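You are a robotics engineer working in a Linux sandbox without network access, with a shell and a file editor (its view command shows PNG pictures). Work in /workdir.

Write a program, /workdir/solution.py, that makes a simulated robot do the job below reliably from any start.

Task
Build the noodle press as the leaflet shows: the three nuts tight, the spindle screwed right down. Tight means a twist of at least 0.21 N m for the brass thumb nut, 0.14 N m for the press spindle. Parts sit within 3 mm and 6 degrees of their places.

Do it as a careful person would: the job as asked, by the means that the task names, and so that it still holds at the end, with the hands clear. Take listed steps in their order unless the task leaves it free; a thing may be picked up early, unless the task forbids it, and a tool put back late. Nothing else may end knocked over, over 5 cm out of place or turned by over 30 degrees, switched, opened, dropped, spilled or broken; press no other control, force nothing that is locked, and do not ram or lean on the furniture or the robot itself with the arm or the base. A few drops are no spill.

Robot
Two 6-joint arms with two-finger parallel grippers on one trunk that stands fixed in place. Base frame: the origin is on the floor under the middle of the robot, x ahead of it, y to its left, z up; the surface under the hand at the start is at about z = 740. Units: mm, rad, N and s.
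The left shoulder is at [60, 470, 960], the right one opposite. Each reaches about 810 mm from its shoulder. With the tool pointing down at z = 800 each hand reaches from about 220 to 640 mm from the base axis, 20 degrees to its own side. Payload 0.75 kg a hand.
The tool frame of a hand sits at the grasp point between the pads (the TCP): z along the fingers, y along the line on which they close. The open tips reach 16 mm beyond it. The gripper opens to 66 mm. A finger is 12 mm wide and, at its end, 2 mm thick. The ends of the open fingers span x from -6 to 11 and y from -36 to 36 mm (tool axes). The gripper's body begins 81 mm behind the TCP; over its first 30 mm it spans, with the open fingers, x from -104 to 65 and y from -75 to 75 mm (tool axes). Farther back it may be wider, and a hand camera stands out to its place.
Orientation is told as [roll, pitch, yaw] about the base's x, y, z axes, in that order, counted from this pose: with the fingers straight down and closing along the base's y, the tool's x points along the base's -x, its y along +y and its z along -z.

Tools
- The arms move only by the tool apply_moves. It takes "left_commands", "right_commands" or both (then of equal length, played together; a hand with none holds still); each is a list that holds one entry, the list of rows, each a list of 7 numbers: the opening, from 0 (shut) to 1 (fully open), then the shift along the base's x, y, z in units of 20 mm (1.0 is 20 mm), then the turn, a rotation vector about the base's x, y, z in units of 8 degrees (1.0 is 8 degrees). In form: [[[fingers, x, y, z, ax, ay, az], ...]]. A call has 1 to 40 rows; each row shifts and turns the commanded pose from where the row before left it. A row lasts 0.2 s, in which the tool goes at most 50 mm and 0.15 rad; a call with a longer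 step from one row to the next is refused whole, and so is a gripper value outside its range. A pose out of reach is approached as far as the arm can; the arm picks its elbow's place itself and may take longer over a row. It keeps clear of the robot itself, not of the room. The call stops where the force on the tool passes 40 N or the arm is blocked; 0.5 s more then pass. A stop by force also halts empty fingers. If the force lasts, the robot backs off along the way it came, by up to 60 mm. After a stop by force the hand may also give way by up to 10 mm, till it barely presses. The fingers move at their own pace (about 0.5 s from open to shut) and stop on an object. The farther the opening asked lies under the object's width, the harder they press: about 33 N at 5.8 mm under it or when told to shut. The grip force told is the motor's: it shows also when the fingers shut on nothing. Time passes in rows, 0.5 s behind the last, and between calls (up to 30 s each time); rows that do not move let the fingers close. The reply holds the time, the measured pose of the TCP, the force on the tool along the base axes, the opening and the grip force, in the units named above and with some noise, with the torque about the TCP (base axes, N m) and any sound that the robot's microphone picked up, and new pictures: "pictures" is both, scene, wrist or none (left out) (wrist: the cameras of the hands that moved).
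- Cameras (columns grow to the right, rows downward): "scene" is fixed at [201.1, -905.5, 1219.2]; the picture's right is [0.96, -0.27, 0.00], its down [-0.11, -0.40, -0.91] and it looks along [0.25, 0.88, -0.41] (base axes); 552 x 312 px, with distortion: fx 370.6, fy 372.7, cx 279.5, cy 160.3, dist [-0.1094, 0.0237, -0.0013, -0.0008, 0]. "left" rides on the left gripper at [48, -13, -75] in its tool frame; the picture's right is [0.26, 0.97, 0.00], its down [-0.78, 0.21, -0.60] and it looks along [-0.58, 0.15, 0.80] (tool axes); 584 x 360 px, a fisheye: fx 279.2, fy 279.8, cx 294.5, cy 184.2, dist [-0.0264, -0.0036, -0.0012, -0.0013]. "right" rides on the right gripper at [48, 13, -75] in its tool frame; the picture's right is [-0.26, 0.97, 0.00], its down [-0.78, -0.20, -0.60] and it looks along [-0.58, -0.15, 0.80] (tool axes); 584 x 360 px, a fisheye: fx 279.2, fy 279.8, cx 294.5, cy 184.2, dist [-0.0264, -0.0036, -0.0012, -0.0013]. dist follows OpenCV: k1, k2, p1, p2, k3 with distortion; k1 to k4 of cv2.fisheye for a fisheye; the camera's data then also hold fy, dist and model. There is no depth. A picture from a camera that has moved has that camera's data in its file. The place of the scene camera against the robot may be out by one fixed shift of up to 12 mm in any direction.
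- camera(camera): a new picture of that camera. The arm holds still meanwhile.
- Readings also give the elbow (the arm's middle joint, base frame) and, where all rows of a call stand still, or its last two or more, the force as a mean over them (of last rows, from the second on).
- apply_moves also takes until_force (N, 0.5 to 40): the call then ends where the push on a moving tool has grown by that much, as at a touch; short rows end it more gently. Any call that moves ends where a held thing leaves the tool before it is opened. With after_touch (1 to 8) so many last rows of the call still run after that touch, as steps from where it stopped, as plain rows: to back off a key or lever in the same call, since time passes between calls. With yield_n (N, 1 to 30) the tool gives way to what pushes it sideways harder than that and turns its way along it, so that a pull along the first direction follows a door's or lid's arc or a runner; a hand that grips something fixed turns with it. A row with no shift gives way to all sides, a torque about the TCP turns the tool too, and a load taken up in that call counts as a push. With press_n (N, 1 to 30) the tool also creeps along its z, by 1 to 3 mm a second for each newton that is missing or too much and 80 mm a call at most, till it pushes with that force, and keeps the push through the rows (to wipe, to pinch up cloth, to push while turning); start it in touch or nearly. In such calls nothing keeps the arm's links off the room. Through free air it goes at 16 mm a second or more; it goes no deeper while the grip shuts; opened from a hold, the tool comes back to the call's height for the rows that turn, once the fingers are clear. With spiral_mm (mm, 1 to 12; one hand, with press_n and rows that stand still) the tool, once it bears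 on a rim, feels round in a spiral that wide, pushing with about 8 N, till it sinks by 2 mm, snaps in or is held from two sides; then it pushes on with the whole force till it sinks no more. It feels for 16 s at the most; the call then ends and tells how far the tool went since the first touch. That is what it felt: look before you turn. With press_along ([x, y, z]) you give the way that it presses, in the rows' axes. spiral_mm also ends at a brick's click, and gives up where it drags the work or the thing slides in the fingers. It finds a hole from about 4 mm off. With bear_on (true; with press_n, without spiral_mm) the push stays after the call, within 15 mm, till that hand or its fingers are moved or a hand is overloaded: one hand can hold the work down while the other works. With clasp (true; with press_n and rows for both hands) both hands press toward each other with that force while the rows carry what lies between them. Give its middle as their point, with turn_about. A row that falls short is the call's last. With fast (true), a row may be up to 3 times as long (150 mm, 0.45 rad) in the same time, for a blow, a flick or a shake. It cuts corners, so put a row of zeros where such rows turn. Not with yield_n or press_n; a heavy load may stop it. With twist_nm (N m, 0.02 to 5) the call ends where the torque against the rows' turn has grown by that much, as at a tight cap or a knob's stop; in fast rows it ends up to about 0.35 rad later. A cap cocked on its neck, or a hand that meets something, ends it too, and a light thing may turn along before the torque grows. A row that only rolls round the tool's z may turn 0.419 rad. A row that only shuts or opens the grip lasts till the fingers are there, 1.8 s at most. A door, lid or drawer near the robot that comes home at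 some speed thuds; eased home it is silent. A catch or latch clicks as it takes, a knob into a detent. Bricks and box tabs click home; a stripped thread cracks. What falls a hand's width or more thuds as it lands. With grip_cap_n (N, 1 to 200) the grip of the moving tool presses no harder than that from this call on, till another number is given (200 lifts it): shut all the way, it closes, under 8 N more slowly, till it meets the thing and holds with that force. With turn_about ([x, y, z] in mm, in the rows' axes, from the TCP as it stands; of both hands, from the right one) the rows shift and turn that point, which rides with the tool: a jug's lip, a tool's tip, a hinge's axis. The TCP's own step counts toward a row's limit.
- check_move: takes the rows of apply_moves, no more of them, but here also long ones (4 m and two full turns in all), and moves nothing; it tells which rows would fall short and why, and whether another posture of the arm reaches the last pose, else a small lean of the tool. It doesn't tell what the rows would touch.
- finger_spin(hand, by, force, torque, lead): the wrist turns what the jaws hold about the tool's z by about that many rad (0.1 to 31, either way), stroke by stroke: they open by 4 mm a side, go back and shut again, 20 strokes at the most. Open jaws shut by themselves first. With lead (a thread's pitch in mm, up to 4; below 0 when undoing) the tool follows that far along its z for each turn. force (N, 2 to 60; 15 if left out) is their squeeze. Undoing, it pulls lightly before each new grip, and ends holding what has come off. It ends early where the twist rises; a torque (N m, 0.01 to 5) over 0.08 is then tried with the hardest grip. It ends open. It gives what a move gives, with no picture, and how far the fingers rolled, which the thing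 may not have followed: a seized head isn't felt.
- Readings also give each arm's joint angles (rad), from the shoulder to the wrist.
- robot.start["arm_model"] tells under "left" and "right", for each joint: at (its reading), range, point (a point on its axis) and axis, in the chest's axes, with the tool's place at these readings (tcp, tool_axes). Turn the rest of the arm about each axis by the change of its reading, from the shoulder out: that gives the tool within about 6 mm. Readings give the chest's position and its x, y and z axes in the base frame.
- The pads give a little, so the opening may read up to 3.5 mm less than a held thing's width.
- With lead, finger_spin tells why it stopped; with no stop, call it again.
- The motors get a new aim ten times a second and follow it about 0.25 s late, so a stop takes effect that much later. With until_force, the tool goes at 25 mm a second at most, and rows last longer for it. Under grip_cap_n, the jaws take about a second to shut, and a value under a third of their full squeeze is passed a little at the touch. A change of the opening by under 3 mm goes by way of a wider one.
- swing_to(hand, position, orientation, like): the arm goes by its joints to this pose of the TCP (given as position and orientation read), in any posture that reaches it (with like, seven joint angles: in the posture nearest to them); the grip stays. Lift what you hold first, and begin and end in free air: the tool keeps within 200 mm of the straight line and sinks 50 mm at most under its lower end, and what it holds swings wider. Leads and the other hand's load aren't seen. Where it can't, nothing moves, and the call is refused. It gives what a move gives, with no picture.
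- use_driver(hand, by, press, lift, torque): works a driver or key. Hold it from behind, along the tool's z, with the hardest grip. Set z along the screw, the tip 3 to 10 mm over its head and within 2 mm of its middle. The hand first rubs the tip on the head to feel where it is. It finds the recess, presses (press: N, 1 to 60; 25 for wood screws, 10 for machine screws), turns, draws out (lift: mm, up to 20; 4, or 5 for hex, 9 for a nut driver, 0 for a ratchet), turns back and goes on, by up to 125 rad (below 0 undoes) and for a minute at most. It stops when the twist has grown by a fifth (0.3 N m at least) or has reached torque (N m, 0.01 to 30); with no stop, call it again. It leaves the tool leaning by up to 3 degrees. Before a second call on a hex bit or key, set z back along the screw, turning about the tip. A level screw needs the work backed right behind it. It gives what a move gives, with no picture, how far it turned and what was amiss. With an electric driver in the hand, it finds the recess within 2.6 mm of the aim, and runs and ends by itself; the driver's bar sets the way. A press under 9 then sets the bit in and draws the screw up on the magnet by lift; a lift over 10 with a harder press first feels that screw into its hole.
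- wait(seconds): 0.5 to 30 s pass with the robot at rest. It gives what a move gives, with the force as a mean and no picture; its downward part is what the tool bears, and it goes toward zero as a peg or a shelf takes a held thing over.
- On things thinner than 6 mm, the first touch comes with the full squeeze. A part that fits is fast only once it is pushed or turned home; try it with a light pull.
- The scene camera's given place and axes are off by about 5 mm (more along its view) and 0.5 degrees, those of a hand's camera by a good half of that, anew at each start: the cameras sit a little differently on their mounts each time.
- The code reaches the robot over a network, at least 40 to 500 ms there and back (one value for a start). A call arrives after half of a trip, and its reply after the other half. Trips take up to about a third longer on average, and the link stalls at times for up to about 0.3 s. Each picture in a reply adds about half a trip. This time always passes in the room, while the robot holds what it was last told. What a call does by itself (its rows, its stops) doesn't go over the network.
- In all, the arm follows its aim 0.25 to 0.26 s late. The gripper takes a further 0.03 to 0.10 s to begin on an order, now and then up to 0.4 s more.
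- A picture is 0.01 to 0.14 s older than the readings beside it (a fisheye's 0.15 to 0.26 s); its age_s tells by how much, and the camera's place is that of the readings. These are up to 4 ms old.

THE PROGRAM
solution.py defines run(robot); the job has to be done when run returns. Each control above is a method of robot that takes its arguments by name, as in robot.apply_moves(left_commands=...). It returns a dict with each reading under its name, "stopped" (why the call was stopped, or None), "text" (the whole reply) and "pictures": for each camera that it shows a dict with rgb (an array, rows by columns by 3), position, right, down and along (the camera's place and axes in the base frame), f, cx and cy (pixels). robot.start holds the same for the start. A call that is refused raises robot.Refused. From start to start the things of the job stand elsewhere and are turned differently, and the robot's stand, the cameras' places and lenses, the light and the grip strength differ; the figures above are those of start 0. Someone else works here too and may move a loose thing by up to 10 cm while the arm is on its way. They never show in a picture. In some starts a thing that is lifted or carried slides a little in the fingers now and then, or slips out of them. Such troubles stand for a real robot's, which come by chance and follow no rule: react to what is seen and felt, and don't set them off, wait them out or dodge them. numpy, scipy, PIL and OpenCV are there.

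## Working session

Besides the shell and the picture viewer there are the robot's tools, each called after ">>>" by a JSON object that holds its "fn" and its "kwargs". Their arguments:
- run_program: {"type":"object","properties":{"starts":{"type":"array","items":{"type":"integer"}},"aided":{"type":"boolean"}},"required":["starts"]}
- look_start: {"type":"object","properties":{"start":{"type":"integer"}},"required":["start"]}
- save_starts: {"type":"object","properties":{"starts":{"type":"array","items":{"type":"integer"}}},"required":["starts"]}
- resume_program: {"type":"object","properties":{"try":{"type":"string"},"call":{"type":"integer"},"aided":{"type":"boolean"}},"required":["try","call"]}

Start 0 reads:
time_s: 0.0
left_position: [299.6, 189.2, 1078.5]
left_orientation: [0.016, 0.012, -0.002]
left_contact_force: [1.3, -1.0, -0.5]
left_wrist_torque: [-0.01, 0.01, 0.01]
left_gripper_width: 66.1
left_grasp_force: 0.2
left_joint angles: [0.864, 0.049, 0.0, 1.45, 0.0, 1.663, 0.862]
left_elbow: [108.0, 414.0, 1257.0]
right_position: [325.8, -136.3, 1048.7]
right_orientation: [-0.014, 0.014, 0.007]
right_contact_force: [-0.6, -0.9, -1.8]
right_wrist_torque: [0.02, -0.02, -0.02]
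right_gripper_width: 66.1
right_grasp_force: 0.1
right_joint angles: [0.897, 0.246, 0.0, 1.285, 0.002, 1.632, 0.89]
right_elbow: [141.9, -368.0, 1236.0]
chest position: [-0.1, 0.2, 959.9]
chest axes: [[1.0, 0.0004, 0.0], [-0.0004, 1.0, 0.0], [0.0, 0.0, 1.0]]
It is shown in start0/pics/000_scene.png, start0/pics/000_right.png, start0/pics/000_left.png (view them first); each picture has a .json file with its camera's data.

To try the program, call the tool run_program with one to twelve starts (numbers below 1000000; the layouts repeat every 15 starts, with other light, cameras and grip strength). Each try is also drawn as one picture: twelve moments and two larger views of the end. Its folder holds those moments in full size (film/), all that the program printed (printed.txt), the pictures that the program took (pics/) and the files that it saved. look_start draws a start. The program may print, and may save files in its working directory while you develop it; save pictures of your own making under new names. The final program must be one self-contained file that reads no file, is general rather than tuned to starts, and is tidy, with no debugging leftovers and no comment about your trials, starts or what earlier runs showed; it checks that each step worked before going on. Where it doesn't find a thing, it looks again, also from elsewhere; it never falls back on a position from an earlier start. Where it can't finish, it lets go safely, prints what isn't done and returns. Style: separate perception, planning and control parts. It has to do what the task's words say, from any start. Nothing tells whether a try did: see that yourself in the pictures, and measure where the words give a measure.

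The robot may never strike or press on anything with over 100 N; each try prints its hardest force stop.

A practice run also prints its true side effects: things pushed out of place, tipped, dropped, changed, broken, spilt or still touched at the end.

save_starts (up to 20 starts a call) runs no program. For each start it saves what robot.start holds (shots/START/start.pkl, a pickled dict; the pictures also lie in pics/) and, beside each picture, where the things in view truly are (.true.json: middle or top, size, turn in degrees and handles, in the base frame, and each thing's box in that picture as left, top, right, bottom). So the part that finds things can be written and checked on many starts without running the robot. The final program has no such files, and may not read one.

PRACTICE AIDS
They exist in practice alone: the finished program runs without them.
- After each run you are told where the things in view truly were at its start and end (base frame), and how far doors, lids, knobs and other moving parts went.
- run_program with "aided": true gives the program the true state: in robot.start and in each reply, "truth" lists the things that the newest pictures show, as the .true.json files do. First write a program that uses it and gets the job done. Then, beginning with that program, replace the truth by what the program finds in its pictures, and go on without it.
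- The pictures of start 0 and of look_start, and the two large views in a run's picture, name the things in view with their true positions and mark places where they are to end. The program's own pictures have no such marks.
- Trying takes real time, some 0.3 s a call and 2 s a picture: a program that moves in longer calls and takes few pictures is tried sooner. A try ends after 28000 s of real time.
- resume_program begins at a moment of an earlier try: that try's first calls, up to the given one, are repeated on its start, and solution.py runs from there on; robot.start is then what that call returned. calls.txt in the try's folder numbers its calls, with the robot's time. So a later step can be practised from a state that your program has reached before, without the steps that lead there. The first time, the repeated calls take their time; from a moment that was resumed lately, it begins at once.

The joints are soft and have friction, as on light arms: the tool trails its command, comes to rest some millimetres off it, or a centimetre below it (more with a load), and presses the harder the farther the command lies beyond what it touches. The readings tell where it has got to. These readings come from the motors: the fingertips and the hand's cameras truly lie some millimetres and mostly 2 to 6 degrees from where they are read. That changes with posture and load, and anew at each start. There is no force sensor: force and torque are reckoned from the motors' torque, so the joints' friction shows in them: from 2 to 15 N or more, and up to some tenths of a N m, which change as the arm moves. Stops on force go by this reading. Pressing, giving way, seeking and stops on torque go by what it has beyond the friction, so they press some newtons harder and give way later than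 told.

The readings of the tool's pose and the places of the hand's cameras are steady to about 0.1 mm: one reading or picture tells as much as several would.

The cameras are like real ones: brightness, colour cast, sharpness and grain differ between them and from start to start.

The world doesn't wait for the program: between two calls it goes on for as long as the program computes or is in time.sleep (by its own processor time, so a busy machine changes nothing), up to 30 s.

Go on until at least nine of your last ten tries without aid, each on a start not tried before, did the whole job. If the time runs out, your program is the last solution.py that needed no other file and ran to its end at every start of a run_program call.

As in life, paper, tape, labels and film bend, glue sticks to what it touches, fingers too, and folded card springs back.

```bash
cd /workdir; ls -laR . | head -50; cat start0/pics/*.json; nproc; free -g; python3 -V; pip list 2>/dev/null
```

```text
.:
total 16
drwxr-xr-x  4 agent agent 4096 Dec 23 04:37 .
drwxr-xr-x 22 root  root  4096 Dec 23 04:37 ..
drwxr-xr-x  2 agent agent 4096 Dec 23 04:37 pics
drwxr-xr-x  3 agent agent 4096 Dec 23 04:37 start0

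./pics:
total 8
drwxr-xr-x 2 agent agent 4096 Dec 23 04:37 .
drwxr-xr-x 4 agent agent 4096 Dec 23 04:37 ..

./start0:
total 12
drwxr-xr-x 3 agent agent 4096 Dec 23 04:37 .
drwxr-xr-x 4 agent agent 4096 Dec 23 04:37 ..
drwxr-xr-x 2 agent agent 4096 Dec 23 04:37 pics

./start0/pics:
total 872
drwxr-xr-x 2 agent agent   4096 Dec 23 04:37 .
drwxr-xr-x 3 agent agent   4096 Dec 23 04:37 ..
-rw-r--r-- 1 agent agent    273 Jan  1  1970 000_left.json
-rw-r--r-- 1 agent agent 332083 Jan  1  1970 000_left.png
-rw-r--r-- 1 agent agent    276 Jan  1  1970 000_right.json
-rw-r--r-- 1 agent agent 310774 Jan  1  1970 000_right.png
-rw-r--r-- 1 agent agent    275 Jan  1  1970 000_scene.json
-rw-r--r-- 1 agent agent 223990 Jan  1  1970 000_scene.png
{"position": [251.4, 175.1, 1154.2], "right": [-0.2524, 0.9674, 0.019], "down": [0.7841, 0.1929, 0.5899], "along": [0.567, 0.1638, -0.8073], "f": 279.2, "cx": 294.5, "cy": 184.2, "fy": 279.8, "dist": [-0.0264, -0.0036, -0.0012, -0.0013], "model": "fisheye", "age_s": 0.179}{"position": [279.0, -122.2, 1124.4], "right": [0.251, 0.9678, -0.0168], "down": [0.7849, -0.1933, 0.5886], "along": [0.5664, -0.161, -0.8083], "f": 279.2, "cx": 294.5, "cy": 184.2, "fy": 279.8, "dist": [-0.0264, -0.0036, -0.0012, -0.0013], "model": "fisheye", "age_s": 0.218}{"position": [201.1, -905.5, 1219.2], "right": [0.9623, -0.2721, 0.0], "down": [-0.112, -0.3962, -0.9113], "along": [0.248, 0.8769, -0.4117], "f": 370.6, "cx": 279.5, "cy": 160.3, "fy": 372.7, "dist": [-0.1094, 0.0237, -0.0013, -0.0008, 0], "model": "radial", "age_s": 0.076}2
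               total        used        free      shared  buff/cache   available
Mem:               3           0           3           0           0           3
Swap:              0           0           0
Python 3.13.15
```

View /workdir/start0/pics/000_scene.png

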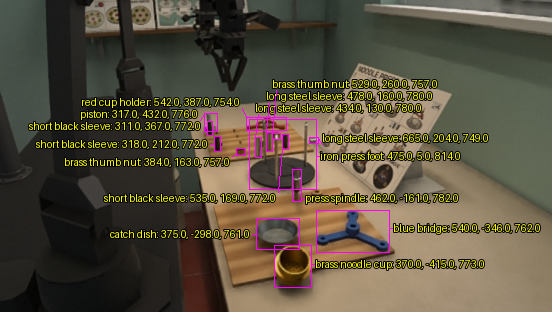

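View /workdir/start0/pics/000_right.png

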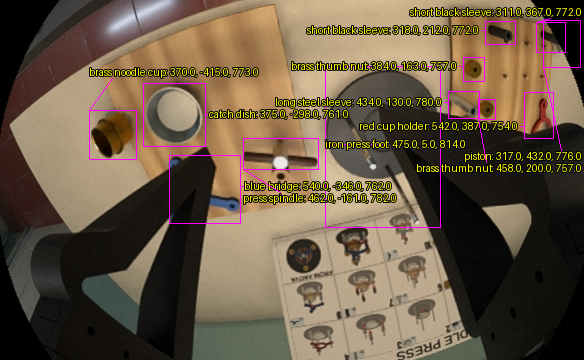

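View /workdir/start0/pics/000_left.png

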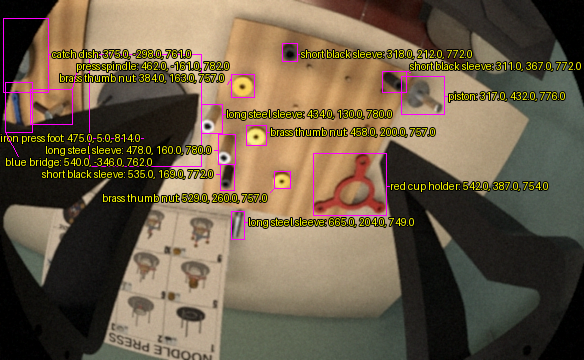

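>>> {"fn": "save_starts", "kwargs": {"starts": [0,1,2,3,4,5,6,7,8,9,10,11,12,13,14]}}

```text
shots/0: start.pkl, pics/000_scene.true.json, pics/000_right.true.json, pics/000_left.true.json
shots/1: start.pkl, pics/000_scene.true.json, pics/000_right.true.json, pics/000_left.true.json
shots/2: start.pkl, pics/000_scene.true.json, pics/000_right.true.json, pics/000_left.true.json
shots/3: start.pkl, pics/000_scene.true.json, pics/000_right.true.json, pics/000_left.true.json
shots/4: start.pkl, pics/000_scene.true.json, pics/000_right.true.json, pics/000_left.true.json
shots/5: start.pkl, pics/000_scene.true.json, pics/000_right.true.json, pics/000_left.true.json
shots/6: start.pkl, pics/000_scene.true.json, pics/000_right.true.json, pics/000_left.true.json
shots/7: start.pkl, pics/000_scene.true.json, pics/000_right.true.json, pics/000_left.true.json
shots/8: start.pkl, pics/000_scene.true.json, pics/000_right.true.json, pics/000_left.true.json
shots/9: start.pkl, pics/000_scene.true.json, pics/000_right.true.json, pics/000_left.true.json
shots/10: start.pkl, pics/000_scene.true.json, pics/000_right.true.json, pics/000_left.true.json
shots/11: start.pkl, pics/000_scene.true.json, pics/000_right.true.json, pics/000_left.true.json
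shots/12: start.pkl, pics/000_scene.true.json, pics/000_right.true.json, pics/000_left.true.json
shots/13: start.pkl, pics/000_scene.true.json, pics/000_right.true.json, pics/000_left.true.json
shots/14: start.pkl, pics/000_scene.true.json, pics/000_right.true.json, pics/000_left.true.json
```

>>> {"fn": "look_start", "kwargs": {"start": 1}}

```text
time_s: 0.0
left_position: [267.7, 109.9, 1062.9]
left_orientation: [0.019, 0.007, -0.002]
left_contact_force: [-0.4, 0.3, 0.0]
left_wrist_torque: [0.0, 0.01, 0.0]
left_gripper_width: 66.1
left_grasp_force: 0.1
left_joint angles: [1.049, 0.209, 0.0, 1.292, -0.002, 1.662, 1.045]
left_elbow: [119.8, 366.0, 1240.9]
right_position: [330.8, -122.4, 997.5]
right_orientation: [-0.017, 0.014, 0.005]
right_contact_force: [-1.4, -0.1, 0.6]
right_wrist_torque: [0.02, -0.03, 0.0]
right_gripper_width: 66.1
right_grasp_force: 0.1
right_joint angles: [0.908, 0.304, 0.0, 1.37, 0.002, 1.491, 0.902]
right_elbow: [150.1, -354.0, 1228.0]
chest position: [0.2, -0.1, 960.0]
chest axes: [[1.0, 0.0, 0.0], [0.0, 1.0, 0.0], [0.0, 0.0, 1.0]]
pictures: runs/002_start1/pics/000_scene.png, runs/002_start1/pics/000_right.png, runs/002_start1/pics/000_left.png
```

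```bash
cd /workdir; ls -R shots/0 runs; cat shots/0/pics/000_scene.true.json; echo; python3 -c "
import pickle
d=pickle.load(open('shots/0/start.pkl','rb'))
for k,v in d.items():
    if k=='pictures':
        for c,p in v.items(): print(c,{a:(b.shape if a=='rgb' else b) for a,b in p.items()})
    else: print(k,':',v)
"; python3 -c "import cv2,scipy,numpy,PIL;print(cv2.__version__,scipy.__version__,numpy.__version__,PIL.__version__)"; python3 -c "import matplotlib"; python3 -c "import torch"; python3 -c "import sklearn"; which gcc g++ cc
```

```text
runs:
002_start1

runs/002_start1:
pics

runs/002_start1/pics:
000_left.json
000_left.png
000_right.json
000_right.png
000_scene.json
000_scene.png

shots/0:
pics
start.pkl

shots/0/pics:
000_left.json
000_left.png
000_left.true.json
000_right.json
000_right.png
000_right.true.json
000_scene.json
000_scene.png
000_scene.true.json
{"time_s": 0.0, "things": [{"name": "iron press foot", "centre": [475.0, 5.0, 814.0], "size": [190.0, 190.0, 149.0], "yaw": -89.0, "tilt": 0, "foot_top_z": [740.0, 889.0], "box": [249, 119, 316, 189]}, {"name": "catch dish", "centre": [375.0, -298.0, 761.0], "size": [89.0, 89.0, 23.0], "yaw": 93.0, "tilt": 0, "foot_top_z": [750.0, 773.0], "box": [256, 218, 299, 249]}, {"name": "long steel sleeve", "centre": [434.0, 130.0, 780.0], "size": [18.0, 18.0, 60.0], "yaw": -10.0, "tilt": 0, "foot_top_z": [750.0, 810.0], "box": [255, 137, 261, 157]}, {"name": "short black sleeve", "centre": [311.0, 367.0, 772.0], "size": [18.0, 18.0, 45.0], "yaw": -113.0, "tilt": 0, "foot_top_z": [750.0, 795.0], "box": [207, 121, 212, 135]}, {"name": "long steel sleeve", "centre": [478.0, 160.0, 780.0], "size": [18.0, 18.0, 60.0], "yaw": 1.0, "tilt": 0, "foot_top_z": [750.0, 810.0], "box": [266, 132, 272, 151]}, {"name": "short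 black sleeve", "centre": [318.0, 212.0, 772.0], "size": [18.0, 18.0, 45.0], "yaw": -77.0, "tilt": 0, "foot_top_z": [750.0, 795.0], "box": [214, 136, 220, 151]}, {"name": "long steel sleeve", "centre": [665.0, 204.0, 749.0], "size": [18.0, 18.0, 60.0], "yaw": 90.0, "tilt": 90, "foot_top_z": [737.0, 760.0], "box": [309, 137, 318, 143]}, {"name": "short black sleeve", "centre": [535.0, 169.0, 772.0], "size": [18.0, 18.0, 45.0], "yaw": -28.0, "tilt": 0, "foot_top_z": [750.0, 795.0], "box": [282, 134, 288, 149]}, {"name": "red cup holder", "centre": [542.0, 387.0, 754.0], "size": [148.0, 130.0, 8.0], "yaw": -138.0, "tilt": 0, "foot_top_z": [750.0, 758.0], "box": [246, 117, 286, 130]}, {"name": "brass noodle cup", "centre": [370.0, -415.0, 773.0], "size": [66.0, 66.0, 50.0], "yaw": 146.0, "tilt": 21, "foot_top_z": [733.0, 813.0], "box": [274, 245, 311, 287]}, {"name": "piston", "centre": [317.0, 432.0, 776.0], "size": [48.0, 48.0, 62.0], "yaw": -110.0, "tilt": 14, "foot_top_z": [738.0, 813.0], "box": [204, 113, 217, 131]}, {"name": "blue bridge", "centre": [540.0, -346.0, 762.0], "size": [148.0, 130.0, 24.0], "yaw": -147.0, "tilt": 0, "foot_top_z": [750.0, 774.0], "box": [316, 210, 389, 252]}, {"name": "brass thumb nut", "centre": [529.0, 260.0, 757.0], "size": [29.0, 29.0, 15.0], "yaw": 90.0, "tilt": 0, "foot_top_z": [750.0, 765.0], "box": [272, 133, 280, 139]}, {"name": "brass thumb nut", "centre": [458.0, 200.0, 757.0], "size": [29.0, 29.0, 15.0], "yaw": 76.0, "tilt": 0, "foot_top_z": [750.0, 765.0]}, {"name": "brass thumb nut", "centre": [384.0, 163.0, 757.0], "size": [29.0, 29.0, 15.0], "yaw": 104.0, "tilt": 0, "foot_top_z": [750.0, 765.0], "box": [236, 148, 245, 155]}, {"name": "press spindle", "centre": [462.0, -161.0, 782.0], "size": [22.0, 100.0, 64.0], "yaw": 161.0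, "tilt": 0, "foot_top_z": [750.0, 814.0], "box": [292, 169, 301, 201]}]}
stopped : None
text : time_s: 0.0
left_position: [299.6, 189.2, 1078.5]
left_orientation: [0.016, 0.012, -0.002]
left_contact_force: [1.3, -1.0, -0.5]
left_wrist_torque: [-0.01, 0.01, 0.01]
left_gripper_width: 66.1
left_grasp_force: 0.2
left_joint angles: [0.864, 0.049, 0.0, 1.45, 0.0, 1.663, 0.862]
left_elbow: [108.0, 414.0, 1257.0]
right_position: [325.8, -136.3, 1048.7]
right_orientation: [-0.014, 0.014, 0.007]
right_contact_force: [-0.6, -0.9, -1.8]
right_wrist_torque: [0.02, -0.02, -0.02]
right_gripper_width: 66.1
right_grasp_force: 0.1
right_joint angles: [0.897, 0.246, 0.0, 1.285, 0.002, 1.632, 0.89]
right_elbow: [141.9, -368.0, 1236.0]
chest position: [-0.1, 0.2, 959.9]
chest axes: [[1.0, 0.0004, 0.0], [-0.0004, 1.0, 0.0], [0.0, 0.0, 1.0]]
time_s : 0.0
left_position : [299.6, 189.2, 1078.5]
left_orientation : [0.016, 0.012, -0.002]
left_contact_force : [1.3, -1.0, -0.5]
left_wrist_torque : [-0.01, 0.01, 0.01]
left_gripper_width : 66.1
left_grasp_force : 0.2
left_joint angles : [0.864, 0.049, 0.0, 1.45, 0.0, 1.663, 0.862]
left_elbow : [108.0, 414.0, 1257.0]
right_position : [325.8, -136.3, 1048.7]
right_orientation : [-0.014, 0.014, 0.007]
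right_contact_force : [-0.6, -0.9, -1.8]
right_wrist_torque : [0.02, -0.02, -0.02]
right_gripper_width : 66.1
right_grasp_force : 0.1
right_joint angles : [0.897, 0.246, 0.0, 1.285, 0.002, 1.632, 0.89]
right_elbow : [141.9, -368.0, 1236.0]
chest position : [-0.1, 0.2, 959.9]
chest axes : [[1.0, 0.0004, 0.0], [-0.0004, 1.0, 0.0], [0.0, 0.0, 1.0]]
scene {'position': array([ 201.1, -905.5, 1219.2]), 'right': array([ 0.9623, -0.2721,  0.    ]), 'down': array([-0.112 , -0.3962, -0.9113]), 'along': array([ 0.248 ,  0.8769, -0.4117]), 'f': 370.6, 'cx': 279.5, 'cy': 160.3, 'fy': 372.7, 'dist': array([-0.1094,  0.0237, -0.0013, -0.0008,  0.    ]), 'model': 'radial', 'age_s': 0.076, 'rgb': (312, 552, 3)}
right {'position': array([ 279. , -122.2, 1124.4]), 'right': array([ 0.251 ,  0.9678, -0.0168]), 'down': array([ 0.7849, -0.1933,  0.5886]), 'along': array([ 0.5664, -0.161 , -0.8083]), 'f': 279.2, 'cx': 294.5, 'cy': 184.2, 'fy': 279.8, 'dist': array([-0.0264, -0.0036, -0.0012, -0.0013]), 'model': 'fisheye', 'age_s': 0.218, 'rgb': (360, 584, 3)}
left {'position': array([ 251.4,  175.1, 1154.2]), 'right': array([-0.2524,  0.9674,  0.019 ]), 'down': array([0.7841, 0.1929, 0.5899]), 'along': array([ 0.567 ,  0.1638, -0.8073]), 'f': 279.2, 'cx': 294.5, 'cy': 184.2, 'fy': 279.8, 'dist': array([-0.0264, -0.0036, -0.0012, -0.0013]), 'model': 'fisheye', 'age_s': 0.179, 'rgb': (360, 584, 3)}
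arm_model : {'left': {'at': [0.86429, 0.04904, 0.0, 1.44967, 0.00035, 1.66365, 0.86202], 'range': [[-3.05433, 3.05433], [-1.81514, 1.22173], [0.0, 0.0], [0.03491, 3.10669], [-3.05433, 3.05433], [-1.8326, 2.19911], [-3.05433, 3.05433]], 'point': [[60.0, 470.0, -48.0], [60.0, 470.0, 0.0], [60.0, 470.0, 0.0], [108.2, 413.6, 296.7], [237.7, 261.8, 311.1], [302.4, 186.0, 318.3], [301.0, 187.6, 213.6]], 'axis': [[0.0, 0.0, -1.0], [0.7606, 0.6492, 0.0], [0.0, 0.0, 0.0], [0.7606, 0.6492, 0.0], [-0.6475, 0.7586, -0.0719], [0.7606, 0.6492, -0.0003], [0.0138, -0.0157, 0.9998]], 'slides': [False, False, False, False, False, False, False], 'tcp': [299.8, 189.1, 118.6], 'tool_axes': [[-0.9999, 0.0013, 0.013], [0.0015, 0.9999, 0.0157], [-0.013, 0.0157, -0.9998]]}, 'right': {'at': [0.8971, 0.24662, 0.0, 1.28386, 0.00244, 1.63188, 0.88942], 'range': [[-3.05433, 3.05433], [-1.81514, 1.22173], [0.0, 0.0], [0.03491, 3.10669], [-3.05433, 3.05433], [-1.8326, 2.19911], [-3.05433, 3.05433]], 'point': [[60.0, -470.0, -48.1], [60.0, -470.0, 0.0], [60.0, -470.0, 0.0], [141.7, -367.6, 276.4], [266.4, -211.5, 284.5], [328.7, -133.4, 288.5], [327.1, -134.9, 183.8]], 'axis': [[0.0, 0.0, 1.0], [-0.7816, 0.6238, 0.0], [0.0, 0.0, 0.0], [-0.7816, 0.6238, 0.0], [0.6233, 0.7809, 0.0403], [-0.7816, 0.6237, 0.0024], [-0.0148, -0.0147, -0.9998]], 'slides': [False, False, False, False, False, False, False], 'tcp': [325.8, -136.3, 88.8], 'tool_axes': [[-0.9999, -0.007, 0.0141], [-0.0072, 0.9999, -0.0146], [-0.014, -0.0147, -0.9998]]}}
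4.12.0 1.16.1 2.3.5 12.3.0Traceback (most recent call last):
  File "<string>", line 1, in <module>
    import matplotlib
ModuleNotFoundError: No module named 'matplotlib'
Traceback (most recent call last):
  File "<string>", line 1, in <module>
    import torch
ModuleNotFoundError: No module named 'torch'
Traceback (most recent call last):
  File "<string>", line 1, in <module>
    import sklearn
ModuleNotFoundError: No module named 'sklearn'
which: no gcc in (/usr/local/sbin:/usr/local/bin:/usr/sbin:/usr/bin:/sbin:/bin)
which: no g++ in (/usr/local/sbin:/usr/local/bin:/usr/sbin:/usr/bin:/sbin:/bin)
which: no cc in (/usr/local/sbin:/usr/local/bin:/usr/sbin:/usr/bin:/sbin:/bin)
```

View /workdir/runs/002_start1/pics/000_scene.png

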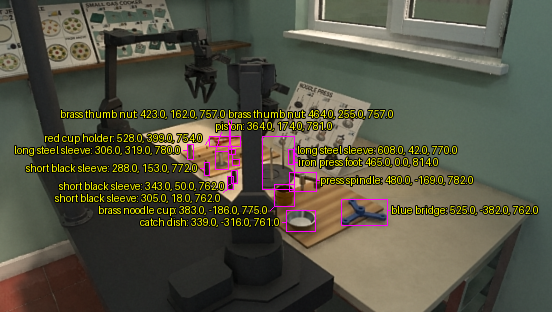

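```bash
cd /workdir; mkdir -p tools view; cat > tools/lay.py <<'E'
import json,sys,pickle
for s in range(15):
    print('--- start',s)
    d=pickle.load(open(f'shots/{s}/start.pkl','rb'))
    print(d['left_position'],d['right_position'],d['pictures']['scene']['position'], d['chest position'])
    seen={}
    for c in ['scene','left','right']:
        for t in json.load(open(f'shots/{s}/pics/000_{c}.true.json'))['things']:
            seen[(t['name'],tuple(t['centre']))]=t
    for k in sorted(seen):
        t=seen[k]; print(f"  {t['name']:20s} {t['centre']} yaw {t['yaw']} tilt {t['tilt']} z {t['foot_top_z']}", {a:b for a,b in t.items() if a not in ('name','centre','yaw','tilt','foot_top_z','box','size')} or '')
E
python3 tools/lay.py
```

```text
--- start 0
[299.6, 189.2, 1078.5] [325.8, -136.3, 1048.7] [ 201.1 -905.5 1219.2] [-0.1, 0.2, 959.9]
  blue bridge          [540.0, -346.0, 762.0] yaw -147.0 tilt 0 z [750.0, 774.0] 
  brass noodle cup     [370.0, -415.0, 773.0] yaw 146.0 tilt 21 z [733.0, 813.0] 
  brass thumb nut      [384.0, 163.0, 757.0] yaw 104.0 tilt 0 z [750.0, 765.0] 
  brass thumb nut      [458.0, 200.0, 757.0] yaw 76.0 tilt 0 z [750.0, 765.0] 
  brass thumb nut      [529.0, 260.0, 757.0] yaw 90.0 tilt 0 z [750.0, 765.0] 
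  catch dish           [375.0, -298.0, 761.0] yaw 93.0 tilt 0 z [750.0, 773.0] 
  iron press foot      [475.0, 5.0, 814.0] yaw -89.0 tilt 0 z [740.0, 889.0] 
  long steel sleeve    [434.0, 130.0, 780.0] yaw -10.0 tilt 0 z [750.0, 810.0] 
  long steel sleeve    [478.0, 160.0, 780.0] yaw 1.0 tilt 0 z [750.0, 810.0] 
  long steel sleeve    [665.0, 204.0, 749.0] yaw 90.0 tilt 90 z [737.0, 760.0] 
  piston               [317.0, 432.0, 776.0] yaw -110.0 tilt 14 z [738.0, 813.0] 
  press spindle        [462.0, -161.0, 782.0] yaw 161.0 tilt 0 z [750.0, 814.0] 
  red cup holder       [542.0, 387.0, 754.0] yaw -138.0 tilt 0 z [750.0, 758.0] 
  short black sleeve   [311.0, 367.0, 772.0] yaw -113.0 tilt 0 z [750.0, 795.0] 
  short black sleeve   [318.0, 212.0, 772.0] yaw -77.0 tilt 0 z [750.0, 795.0] 
  short black sleeve   [535.0, 169.0, 772.0] yaw -28.0 tilt 0 z [750.0, 795.0] 
--- start 1
[267.7, 109.9, 1062.9] [330.8, -122.4, 997.5] [ -326.  -1027.5  1418.8] [0.2, -0.1, 960.0]
  blue bridge          [525.0, -382.0, 762.0] yaw -29.0 tilt 0 z [750.0, 774.0] 
  brass noodle cup     [383.0, -186.0, 775.0] yaw -101.0 tilt 0 z [750.0, 800.0] 
  brass thumb nut      [423.0, 162.0, 757.0] yaw 54.0 tilt 0 z [750.0, 765.0] 
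  brass thumb nut      [464.0, 255.0, 757.0] yaw -57.0 tilt 0 z [750.0, 765.0] 
  brass thumb nut      [479.0, 190.0, 757.0] yaw 152.0 tilt 0 z [750.0, 765.0] 
  catch dish           [339.0, -316.0, 761.0] yaw 74.0 tilt 0 z [750.0, 773.0] 
  iron press foot      [465.0, 0.0, 814.0] yaw -90.0 tilt 0 z [740.0, 889.0] 
  long steel sleeve    [306.0, 319.0, 780.0] yaw -145.0 tilt 0 z [750.0, 810.0] 
  long steel sleeve    [525.0, 202.0, 780.0] yaw 52.0 tilt 0 z [750.0, 810.0] 
  long steel sleeve    [608.0, 42.0, 770.0] yaw -46.0 tilt 0 z [740.0, 800.0] 
  piston               [364.0, 174.0, 781.0] yaw -93.0 tilt 0 z [750.0, 812.0] 
  press spindle        [480.0, -169.0, 782.0] yaw 21.0 tilt 0 z [750.0, 814.0] 
  red cup holder       [528.0, 399.0, 754.0] yaw -105.0 tilt 7 z [740.0, 768.0] 
  short black sleeve   [288.0, 153.0, 772.0] yaw 115.0 tilt 0 z [750.0, 795.0] 
  short black sleeve   [305.0, 18.0, 762.0] yaw -10.0 tilt 0 z [740.0, 785.0] 
  short black sleeve   [343.0, 50.0, 762.0] yaw 175.0 tilt 0 z [740.0, 785.0] 
--- start 2
[376.8, 181.1, 979.4] [341.8, -85.1, 1009.7] [ 184.9 -915.3 1174.5] [0.1, -0.1, 959.9]
  blue bridge          [461.0, -364.0, 762.0] yaw 17.0 tilt 0 z [750.0, 774.0] 
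  brass noodle cup     [255.0, -245.0, 775.0] yaw 28.0 tilt 0 z [750.0, 800.0] 
  brass thumb nut      [416.0, 152.0, 757.0] yaw 3.0 tilt 0 z [750.0, 765.0] 
  brass thumb nut      [482.0, 128.0, 757.0] yaw -5.0 tilt 0 z [750.0, 765.0] 
  brass thumb nut      [562.0, 145.0, 757.0] yaw -25.0 tilt 0 z [750.0, 765.0] 
  catch dish           [274.0, -429.0, 761.0] yaw -62.0 tilt 0 z [750.0, 773.0] 
  iron press foot      [415.0, -50.0, 814.0] yaw -90.0 tilt 0 z [740.0, 889.0] 
  long steel sleeve    [274.0, 356.0, 780.0] yaw -56.0 tilt 0 z [750.0, 810.0] 
  long steel sleeve    [288.0, 184.0, 780.0] yaw 116.0 tilt 0 z [750.0, 810.0] 
  long steel sleeve    [388.0, 200.0, 780.0] yaw -79.0 tilt 0 z [750.0, 810.0] 
  piston               [382.0, 389.0, 771.0] yaw -134.0 tilt 0 z [740.0, 802.0] 
  press spindle        [504.0, -213.0, 782.0] yaw 30.0 tilt 0 z [750.0, 814.0] 
  red cup holder       [487.0, 262.0, 754.0] yaw -90.0 tilt 0 z [750.0, 758.0] 
  short black sleeve   [343.0, 114.0, 772.0] yaw -61.0 tilt 0 z [750.0, 795.0] 
  short black sleeve   [391.0, 322.0, 772.0] yaw 36.0 tilt 0 z [750.0, 795.0] 
  short black sleeve   [470.0, 375.0, 762.0] yaw 133.0 tilt 0 z [740.0, 785.0] 
--- start 3
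[360.7, 211.7, 1058.1] [266.5, -113.4, 1076.8] [ 103.2 -115.9 1869.6] [0.1, 0.1, 959.8]
  blue bridge          [606.0, -391.0, 762.0] yaw -103.0 tilt 0 z [750.0, 774.0] 
  brass noodle cup     [407.0, -175.0, 775.0] yaw 34.0 tilt 0 z [750.0, 800.0] 
  brass thumb nut      [450.0, 167.0, 757.0] yaw -90.0 tilt 0 z [750.0, 765.0] 
  brass thumb nut      [521.0, 130.0, 757.0] yaw 26.0 tilt 0 z [750.0, 765.0] 
  brass thumb nut      [580.0, 167.0, 757.0] yaw -90.0 tilt 0 z [750.0, 765.0] 
  catch dish           [362.0, -403.0, 761.0] yaw 125.0 tilt 0 z [750.0, 773.0] 
  iron press foot      [475.0, -14.0, 814.0] yaw -91.0 tilt 0 z [740.0, 889.0] 
  long steel sleeve    [302.0, 426.0, 770.0] yaw -12.0 tilt 0 z [740.0, 800.0] 
  long steel sleeve    [418.0, 417.0, 770.0] yaw 69.0 tilt 0 z [740.0, 800.0] 
  long steel sleeve    [597.0, 114.0, 770.0] yaw -84.0 tilt 0 z [740.0, 800.0] 
  piston               [307.0, 368.0, 781.0] yaw 177.0 tilt 0 z [750.0, 812.0] 
  press spindle        [540.0, -172.0, 782.0] yaw -90.0 tilt 0 z [750.0, 814.0] 
  red cup holder       [539.0, 269.0, 754.0] yaw 178.0 tilt 0 z [750.0, 758.0] 
  short black sleeve   [295.0, 289.0, 772.0] yaw -47.0 tilt 0 z [750.0, 795.0] 
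  short black sleeve   [370.0, 293.0, 772.0] yaw -96.0 tilt 0 z [750.0, 795.0] 
  short black sleeve   [615.0, 75.0, 762.0] yaw -100.0 tilt 0 z [740.0, 785.0] 
--- start 4
[386.7, 248.6, 996.0] [282.0, -61.4, 1049.8] [ 162.9  934.3 1269.3] [0.1, -0.1, 960.1]
  blue bridge          [559.0, -381.0, 762.0] yaw -73.0 tilt 0 z [750.0, 774.0] 
  brass noodle cup     [322.0, -216.0, 775.0] yaw -144.0 tilt 0 z [750.0, 800.0] 
  brass thumb nut      [439.0, 134.0, 757.0] yaw 83.0 tilt 0 z [750.0, 765.0] 
  brass thumb nut      [518.0, 209.0, 757.0] yaw 144.0 tilt 0 z [750.0, 765.0] 
  brass thumb nut      [610.0, 131.0, 750.0] yaw -150.0 tilt 19 z [737.0, 763.0] 
  catch dish           [386.0, -418.0, 761.0] yaw 9.0 tilt 17 z [736.0, 786.0] 
  iron press foot      [465.0, 0.0, 814.0] yaw -90.0 tilt 0 z [740.0, 889.0] 
  long steel sleeve    [301.0, 415.0, 770.0] yaw -60.0 tilt 0 z [740.0, 800.0] 
  long steel sleeve    [409.0, 277.0, 780.0] yaw -56.0 tilt 0 z [750.0, 810.0] 
  long steel sleeve    [473.0, 452.0, 749.0] yaw 174.0 tilt 90 z [736.0, 761.0] 
  piston               [312.0, 33.0, 771.0] yaw 69.0 tilt 0 z [740.0, 802.0] 
  press spindle        [532.0, -152.0, 782.0] yaw -68.0 tilt 0 z [750.0, 814.0] 
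  red cup holder       [554.0, 322.0, 754.0] yaw -7.0 tilt 0 z [750.0, 758.0] 
  short black sleeve   [301.0, 257.0, 772.0] yaw 141.0 tilt 0 z [750.0, 795.0] 
  short black sleeve   [314.0, 330.0, 772.0] yaw -170.0 tilt 0 z [750.0, 795.0] 
  short black sleeve   [361.0, 354.0, 772.0] yaw -47.0 tilt 0 z [750.0, 795.0] 
--- start 5
[289.0, -5.4, 1038.4] [320.2, -354.5, 1064.3] [  -36.3 -1361.6  1148.3] [-0.1, -0.2, 960.1]
  blue bridge          [530.0, -517.0, 762.0] yaw -177.0 tilt 0 z [750.0, 774.0] 
  brass noodle cup     [359.0, -352.0, 775.0] yaw 93.0 tilt 0 z [750.0, 800.0] 
  brass thumb nut      [457.0, 62.0, 757.0] yaw 98.0 tilt 0 z [750.0, 765.0] 
  brass thumb nut      [527.0, 6.0, 757.0] yaw -134.0 tilt 0 z [750.0, 765.0] 
  brass thumb nut      [607.0, -125.0, 747.0] yaw -168.0 tilt 0 z [740.0, 755.0] 
  catch dish           [384.0, -574.0, 761.0] yaw 3.0 tilt 0 z [750.0, 773.0] 
  iron press foot      [457.0, -188.0, 814.0] yaw -88.0 tilt 0 z [740.0, 889.0] 
  long steel sleeve    [321.0, 245.0, 749.0] yaw -2.0 tilt 90 z [736.0, 761.0] 
  long steel sleeve    [327.0, -103.0, 770.0] yaw 107.0 tilt 0 z [740.0, 800.0] 
  long steel sleeve    [545.0, 66.0, 780.0] yaw 11.0 tilt 0 z [750.0, 810.0] 
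  piston               [408.0, -28.0, 781.0] yaw 150.0 tilt 0 z [750.0, 812.0] 
  press spindle        [475.0, -392.0, 782.0] yaw 108.0 tilt 0 z [750.0, 814.0] 
  red cup holder       [518.0, 188.0, 754.0] yaw -174.0 tilt 0 z [750.0, 758.0] 
  short black sleeve   [326.0, -169.0, 762.0] yaw 147.0 tilt 0 z [740.0, 785.0] 
  short black sleeve   [414.0, 223.0, 762.0] yaw 80.0 tilt 0 z [740.0, 785.0] 
  short black sleeve   [608.0, 74.0, 772.0] yaw 158.0 tilt 0 z [750.0, 795.0] 
--- start 6
[328.4, 131.5, 1007.8] [275.7, -86.7, 1057.6] [  65.8 -930.5 1297.5] [-0.2, 0.1, 960.0]
  blue bridge          [518.0, -453.0, 762.0] yaw 154.0 tilt 0 z [750.0, 774.0] 
  brass noodle cup     [438.0, -293.0, 775.0] yaw -136.0 tilt 0 z [750.0, 800.0] 
  brass thumb nut      [378.0, 149.0, 757.0] yaw -110.0 tilt 0 z [750.0, 765.0] 
  brass thumb nut      [465.0, 117.0, 757.0] yaw -90.0 tilt 0 z [750.0, 765.0] 
  brass thumb nut      [516.0, 86.0, 757.0] yaw 27.0 tilt 0 z [750.0, 765.0] 
  catch dish           [299.0, -321.0, 761.0] yaw -119.0 tilt 0 z [750.0, 773.0] 
  iron press foot      [438.0, -53.0, 814.0] yaw -5.0 tilt 0 z [740.0, 889.0] 
  long steel sleeve    [263.0, 156.0, 780.0] yaw 84.0 tilt 0 z [750.0, 810.0] 
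  long steel sleeve    [323.0, 206.0, 780.0] yaw 107.0 tilt 0 z [750.0, 810.0] 
  long steel sleeve    [342.0, 352.0, 780.0] yaw 176.0 tilt 0 z [750.0, 810.0] 
  piston               [275.0, 100.0, 781.0] yaw -17.0 tilt 0 z [750.0, 812.0] 
  press spindle        [523.0, -200.0, 782.0] yaw -92.0 tilt 0 z [750.0, 814.0] 
  red cup holder       [487.0, 262.0, 754.0] yaw -90.0 tilt 0 z [750.0, 758.0] 
  short black sleeve   [299.0, 39.0, 762.0] yaw 131.0 tilt 0 z [740.0, 785.0] 
  short black sleeve   [333.0, 137.0, 772.0] yaw -176.0 tilt 0 z [750.0, 795.0] 
  short black sleeve   [391.0, 259.0, 772.0] yaw -106.0 tilt 0 z [750.0, 795.0] 
--- start 7
[271.9, 99.6, 1066.7] [328.5, -129.9, 1046.8] [ 354.3 -921.7 1100.2] [0.0, -0.0, 960.0]
  blue bridge          [547.0, -387.0, 762.0] yaw 94.0 tilt 0 z [750.0, 774.0] 
  brass noodle cup     [476.0, -226.0, 775.0] yaw -62.0 tilt 0 z [750.0, 800.0] 
  brass thumb nut      [454.0, 179.0, 757.0] yaw 170.0 tilt 0 z [750.0, 765.0] 
  brass thumb nut      [595.0, 148.0, 757.0] yaw -179.0 tilt 0 z [750.0, 765.0] 
  brass thumb nut      [639.0, 98.0, 757.0] yaw -33.0 tilt 0 z [750.0, 765.0] 
  catch dish           [385.0, -351.0, 761.0] yaw -176.0 tilt 0 z [750.0, 773.0] 
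  iron press foot      [497.0, -57.0, 814.0] yaw -87.0 tilt 0 z [740.0, 889.0] 
  long steel sleeve    [351.0, 64.0, 770.0] yaw 63.0 tilt 0 z [740.0, 800.0] 
  long steel sleeve    [351.0, 219.0, 780.0] yaw 11.0 tilt 0 z [750.0, 810.0] 
  long steel sleeve    [358.0, 116.0, 780.0] yaw -6.0 tilt 0 z [750.0, 810.0] 
  piston               [363.0, 383.0, 776.0] yaw -35.0 tilt 14 z [737.0, 814.0] 
  press spindle        [649.0, -222.0, 782.0] yaw 33.0 tilt 0 z [750.0, 814.0] 
  red cup holder       [580.0, 291.0, 754.0] yaw 57.0 tilt 0 z [750.0, 758.0] 
  short black sleeve   [420.0, 52.0, 749.0] yaw -177.0 tilt 90 z [737.0, 760.0] 
  short black sleeve   [442.0, 111.0, 772.0] yaw -95.0 tilt 0 z [750.0, 795.0] 
  short black sleeve   [554.0, 112.0, 772.0] yaw 129.0 tilt 0 z [750.0, 795.0] 
--- start 8
[323.6, 142.6, 1023.8] [359.8, -212.0, 1026.5] [  36.1 -888.3 1237.9] [-0.3, -0.0, 959.9]
  blue bridge          [467.0, -417.0, 762.0] yaw -166.0 tilt 0 z [750.0, 774.0] 
  brass noodle cup     [294.0, -204.0, 775.0] yaw 4.0 tilt 0 z [750.0, 800.0] 
  brass thumb nut      [390.0, 154.0, 757.0] yaw 38.0 tilt 0 z [750.0, 765.0] 
  brass thumb nut      [465.0, 117.0, 757.0] yaw -90.0 tilt 0 z [750.0, 765.0] 
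  brass thumb nut      [547.0, 41.0, 747.0] yaw -42.0 tilt 0 z [740.0, 755.0] 
  catch dish           [299.0, -400.0, 761.0] yaw -123.0 tilt 0 z [750.0, 773.0] 
  iron press foot      [415.0, -50.0, 814.0] yaw -90.0 tilt 0 z [740.0, 889.0] 
  long steel sleeve    [285.0, 141.0, 780.0] yaw 42.0 tilt 0 z [750.0, 810.0] 
  long steel sleeve    [369.0, 414.0, 770.0] yaw 130.0 tilt 0 z [740.0, 800.0] 
  long steel sleeve    [412.0, 238.0, 780.0] yaw -55.0 tilt 0 z [750.0, 810.0] 
  piston               [288.0, 383.0, 776.0] yaw 119.0 tilt 14 z [738.0, 813.0] 
  press spindle        [470.0, -214.0, 782.0] yaw 103.0 tilt 0 z [750.0, 814.0] 
  red cup holder       [531.0, 305.0, 754.0] yaw -22.0 tilt 0 z [750.0, 758.0] 
  short black sleeve   [341.0, 115.0, 772.0] yaw 28.0 tilt 0 z [750.0, 795.0] 
  short black sleeve   [415.0, 380.0, 749.0] yaw -2.0 tilt 90 z [740.0, 758.0] 
  short black sleeve   [596.0, 117.0, 761.0] yaw 95.0 tilt 52 z [739.0, 783.0] 
--- start 9
[321.2, 148.7, 1013.8] [315.2, -159.7, 1044.5] [ 124.6 -969.5 1278.4] [0.2, 0.1, 959.7]
  blue bridge          [611.0, -460.0, 762.0] yaw -137.0 tilt 0 z [750.0, 774.0] 
  brass noodle cup     [411.0, -252.0, 775.0] yaw 90.0 tilt 0 z [750.0, 800.0] 
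  brass thumb nut      [387.0, 57.0, 757.0] yaw 149.0 tilt 0 z [750.0, 765.0] 
  brass thumb nut      [418.0, 128.0, 757.0] yaw -23.0 tilt 0 z [750.0, 765.0] 
  brass thumb nut      [509.0, 28.0, 757.0] yaw -149.0 tilt 0 z [750.0, 765.0] 
  catch dish           [351.0, -391.0, 761.0] yaw 10.0 tilt 0 z [750.0, 773.0] 
  iron press foot      [465.0, -100.0, 814.0] yaw -90.0 tilt 0 z [740.0, 889.0] 
  long steel sleeve    [304.0, 133.0, 780.0] yaw -90.0 tilt 0 z [750.0, 810.0] 
  long steel sleeve    [419.0, 357.0, 770.0] yaw 151.0 tilt 0 z [740.0, 800.0] 
  long steel sleeve    [430.0, 263.0, 780.0] yaw 92.0 tilt 0 z [750.0, 810.0] 
  piston               [318.0, -43.0, 771.0] yaw -20.0 tilt 0 z [740.0, 802.0] 
  press spindle        [561.0, -272.0, 782.0] yaw -21.0 tilt 0 z [750.0, 814.0] 
  red cup holder       [537.0, 212.0, 754.0] yaw -90.0 tilt 0 z [750.0, 758.0] 
  short black sleeve   [319.0, 323.0, 762.0] yaw 137.0 tilt 0 z [740.0, 785.0] 
  short black sleeve   [381.0, 245.0, 772.0] yaw -109.0 tilt 0 z [750.0, 795.0] 
  short black sleeve   [531.0, 337.0, 749.0] yaw -167.0 tilt 90 z [736.0, 761.0] 
--- start 10
[395.9, 226.3, 1007.4] [281.7, -61.1, 1044.3] [  -6.4  -99.3 1852.1] [-0.0, 0.1, 959.9]
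  blue bridge          [552.0, -392.0, 762.0] yaw -139.0 tilt 0 z [750.0, 774.0] 
  brass noodle cup     [308.0, -244.0, 775.0] yaw 59.0 tilt 0 z [750.0, 800.0] 
  brass thumb nut      [451.0, 204.0, 757.0] yaw -126.0 tilt 0 z [750.0, 765.0] 
  brass thumb nut      [482.0, 131.0, 757.0] yaw 166.0 tilt 0 z [750.0, 765.0] 
  brass thumb nut      [611.0, 205.0, 757.0] yaw 75.0 tilt 0 z [750.0, 765.0] 
  catch dish           [379.0, -385.0, 761.0] yaw -77.0 tilt 0 z [750.0, 773.0] 
  iron press foot      [465.0, 0.0, 814.0] yaw -90.0 tilt 0 z [740.0, 889.0] 
  long steel sleeve    [297.0, 290.0, 780.0] yaw 106.0 tilt 0 z [750.0, 810.0] 
  long steel sleeve    [367.0, 355.0, 780.0] yaw -6.0 tilt 0 z [750.0, 810.0] 
  long steel sleeve    [426.0, 404.0, 780.0] yaw -17.0 tilt 0 z [750.0, 810.0] 
  piston               [327.0, 440.0, 771.0] yaw 169.0 tilt 0 z [740.0, 802.0] 
  press spindle        [478.0, -147.0, 782.0] yaw -60.0 tilt 0 z [750.0, 814.0] 
  red cup holder       [538.0, 312.0, 754.0] yaw -90.0 tilt 0 z [750.0, 758.0] 
  short black sleeve   [303.0, 0.0, 762.0] yaw -17.0 tilt 0 z [740.0, 785.0] 
  short black sleeve   [368.0, 181.0, 772.0] yaw 119.0 tilt 0 z [750.0, 795.0] 
  short black sleeve   [467.0, 422.0, 762.0] yaw -19.0 tilt 0 z [740.0, 785.0] 
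--- start 11
[332.7, 117.6, 983.4] [316.0, -158.1, 1064.6] [ -271.6 -1108.9  1425.6] [0.0, 0.1, 959.9]
  blue bridge          [597.0, -423.0, 762.0] yaw -179.0 tilt 0 z [750.0, 774.0] 
  brass noodle cup     [329.0, -299.0, 775.0] yaw 116.0 tilt 0 z [750.0, 800.0] 
  brass thumb nut      [450.0, 67.0, 757.0] yaw -90.0 tilt 0 z [750.0, 765.0] 
  brass thumb nut      [513.0, 28.0, 757.0] yaw 39.0 tilt 0 z [750.0, 765.0] 
  brass thumb nut      [583.0, 133.0, 757.0] yaw 7.0 tilt 0 z [750.0, 765.0] 
  catch dish           [396.0, -463.0, 761.0] yaw -12.0 tilt 0 z [750.0, 773.0] 
  iron press foot      [465.0, -100.0, 814.0] yaw -90.0 tilt 0 z [740.0, 889.0] 
  long steel sleeve    [367.0, 327.0, 770.0] yaw -46.0 tilt 0 z [740.0, 800.0] 
  long steel sleeve    [390.0, 276.0, 780.0] yaw 10.0 tilt 0 z [750.0, 810.0] 
  long steel sleeve    [472.0, 116.0, 780.0] yaw 105.0 tilt 0 z [750.0, 810.0] 
  piston               [388.0, 47.0, 781.0] yaw 32.0 tilt 0 z [750.0, 812.0] 
  press spindle        [563.0, -269.0, 782.0] yaw -135.0 tilt 0 z [750.0, 814.0] 
  red cup holder       [525.0, 291.0, 754.0] yaw 51.0 tilt 0 z [750.0, 758.0] 
  short black sleeve   [305.0, 146.0, 772.0] yaw 130.0 tilt 0 z [750.0, 795.0] 
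  short black sleeve   [327.0, 334.0, 762.0] yaw -155.0 tilt 0 z [740.0, 785.0] 
  short black sleeve   [329.0, 91.0, 772.0] yaw 81.0 tilt 0 z [750.0, 795.0] 
--- start 12
[349.2, 48.6, 954.8] [346.3, -234.4, 1068.3] [ 166.8 -903.1 1215.3] [-0.2, 0.0, 960.1]
  blue bridge          [518.0, -385.0, 762.0] yaw 170.0 tilt 0 z [750.0, 774.0] 
  brass noodle cup     [345.0, -330.0, 775.0] yaw -52.0 tilt 0 z [750.0, 800.0] 
  brass thumb nut      [450.0, 67.0, 757.0] yaw -90.0 tilt 0 z [750.0, 765.0] 
  brass thumb nut      [521.0, 132.0, 757.0] yaw -10.0 tilt 0 z [750.0, 765.0] 
  brass thumb nut      [590.0, 96.0, 757.0] yaw 63.0 tilt 0 z [750.0, 765.0] 
  catch dish           [316.0, -452.0, 761.0] yaw -83.0 tilt 0 z [750.0, 773.0] 
  iron press foot      [528.0, -91.0, 814.0] yaw -95.0 tilt 0 z [740.0, 889.0] 
  long steel sleeve    [314.0, -78.0, 770.0] yaw -122.0 tilt 0 z [740.0, 800.0] 
  long steel sleeve    [382.0, -86.0, 770.0] yaw -32.0 tilt 0 z [740.0, 800.0] 
  long steel sleeve    [436.0, 198.0, 780.0] yaw 162.0 tilt 0 z [750.0, 810.0] 
  piston               [301.0, 139.0, 781.0] yaw -2.0 tilt 0 z [750.0, 812.0] 
  press spindle        [518.0, -276.0, 782.0] yaw -90.0 tilt 0 z [750.0, 814.0] 
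  red cup holder       [623.0, 260.0, 754.0] yaw -58.0 tilt 0 z [750.0, 758.0] 
  short black sleeve   [316.0, 289.0, 772.0] yaw -138.0 tilt 0 z [750.0, 795.0] 
  short black sleeve   [353.0, -4.0, 749.0] yaw 180.0 tilt 90 z [736.0, 761.0] 
  short black sleeve   [366.0, 124.0, 772.0] yaw -72.0 tilt 0 z [750.0, 795.0] 
--- start 13
[334.8, 112.9, 976.8] [331.9, -118.6, 986.6] [  -20.  -1250.6  1438. ] [-0.1, -0.1, 960.1]
  blue bridge          [636.0, -432.0, 760.0] yaw -133.0 tilt 9 z [733.0, 786.0] 
  brass noodle cup     [362.0, -274.0, 775.0] yaw 48.0 tilt 0 z [750.0, 800.0] 
  brass thumb nut      [454.0, 90.0, 757.0] yaw 77.0 tilt 0 z [750.0, 765.0] 
  brass thumb nut      [525.0, 46.0, 757.0] yaw 152.0 tilt 0 z [750.0, 765.0] 
  brass thumb nut      [545.0, 114.0, 757.0] yaw 53.0 tilt 0 z [750.0, 765.0] 
  catch dish           [417.0, -516.0, 760.0] yaw -92.0 tilt 15 z [737.0, 782.0] 
  iron press foot      [484.0, -105.0, 814.0] yaw -84.0 tilt 0 z [740.0, 889.0] 
  long steel sleeve    [308.0, 282.0, 780.0] yaw 104.0 tilt 0 z [750.0, 810.0] 
  long steel sleeve    [333.0, 18.0, 770.0] yaw -104.0 tilt 0 z [740.0, 800.0] 
  long steel sleeve    [385.0, 347.0, 770.0] yaw -61.0 tilt 0 z [740.0, 800.0] 
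  piston               [320.0, -161.0, 771.0] yaw -108.0 tilt 0 z [740.0, 802.0] 
  press spindle        [560.0, -264.0, 782.0] yaw 98.0 tilt 0 z [750.0, 814.0] 
  red cup holder       [536.0, 246.0, 754.0] yaw 58.0 tilt 0 z [750.0, 758.0] 
  short black sleeve   [290.0, -47.0, 762.0] yaw -86.0 tilt 0 z [740.0, 785.0] 
  short black sleeve   [398.0, 249.0, 772.0] yaw -22.0 tilt 0 z [750.0, 795.0] 
  short black sleeve   [408.0, 287.0, 772.0] yaw -26.0 tilt 0 z [750.0, 795.0] 
--- start 14
[324.9, 138.9, 997.9] [386.5, -155.1, 978.1] [ 136.7  741.2 1291.2] [0.0, -0.0, 959.9]
  blue bridge          [517.0, -452.0, 762.0] yaw -83.0 tilt 0 z [750.0, 774.0] 
  brass noodle cup     [338.0, -254.0, 775.0] yaw -5.0 tilt 0 z [750.0, 800.0] 
  brass thumb nut      [443.0, 72.0, 757.0] yaw -90.0 tilt 0 z [750.0, 765.0] 
  brass thumb nut      [486.0, 111.0, 757.0] yaw -1.0 tilt 0 z [750.0, 765.0] 
  brass thumb nut      [599.0, 115.0, 757.0] yaw -81.0 tilt 0 z [750.0, 765.0] 
  catch dish           [359.0, -420.0, 761.0] yaw 103.0 tilt 0 z [750.0, 773.0] 
  iron press foot      [493.0, -99.0, 814.0] yaw 89.0 tilt 0 z [740.0, 889.0] 
  long steel sleeve    [299.0, 175.0, 780.0] yaw -67.0 tilt 0 z [750.0, 810.0] 
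  long steel sleeve    [358.0, -36.0, 770.0] yaw 15.0 tilt 0 z [740.0, 800.0] 
  long steel sleeve    [628.0, 170.0, 770.0] yaw 26.0 tilt 0 z [740.0, 800.0] 
  piston               [320.0, 38.0, 781.0] yaw 168.0 tilt 0 z [750.0, 812.0] 
  press spindle        [473.0, -280.0, 782.0] yaw 120.0 tilt 0 z [750.0, 814.0] 
  red cup holder       [530.0, 217.0, 754.0] yaw -90.0 tilt 0 z [750.0, 758.0] 
  short black sleeve   [302.0, -23.0, 762.0] yaw -110.0 tilt 0 z [740.0, 785.0] 
  short black sleeve   [423.0, 325.0, 762.0] yaw 149.0 tilt 0 z [740.0, 785.0] 
  short black sleeve   [490.0, 55.0, 772.0] yaw -121.0 tilt 0 z [750.0, 795.0] 
```

```bash
cd /workdir; cat > tools/mont.py <<'E'
import sys,cv2,numpy as np
def montage(ims,cols,scale=1.0):
    h=max(i.shape[0] for i in ims); w=max(i.shape[1] for i in ims)
    rows=(len(ims)+cols-1)//cols
    M=np.zeros((rows*h,cols*w,3),np.uint8)
    for k,i in enumerate(ims):
        M[k//cols*h:k//cols*h+i.shape[0],k%cols*w:k%cols*w+i.shape[1]]=i
    if scale!=1: M=cv2.resize(M,None,fx=scale,fy=scale,interpolation=cv2.INTER_CUBIC if scale>1 else cv2.INTER_AREA)
    return M
if __name__=='__main__':
    out,cols,scale=sys.argv[1],int(sys.argv[2]),float(sys.argv[3])
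    ims=[]
    for f in sys.argv[4:]:
        i=cv2.imread(f); cv2.putText(i,'/'.join(f.split('/')[-3::2])[-26:],(4,14),0,0.45,(0,255,255),1); ims.append(i)
    cv2.imwrite(out,montage(ims,cols,scale))
E
python3 tools/mont.py view/a.png 3 1 $(for s in 0 1 2 3 4 5 6 7 8 9 10 11; do echo shots/$s/pics/000_left.png; done)
```

```text
(no output)
```

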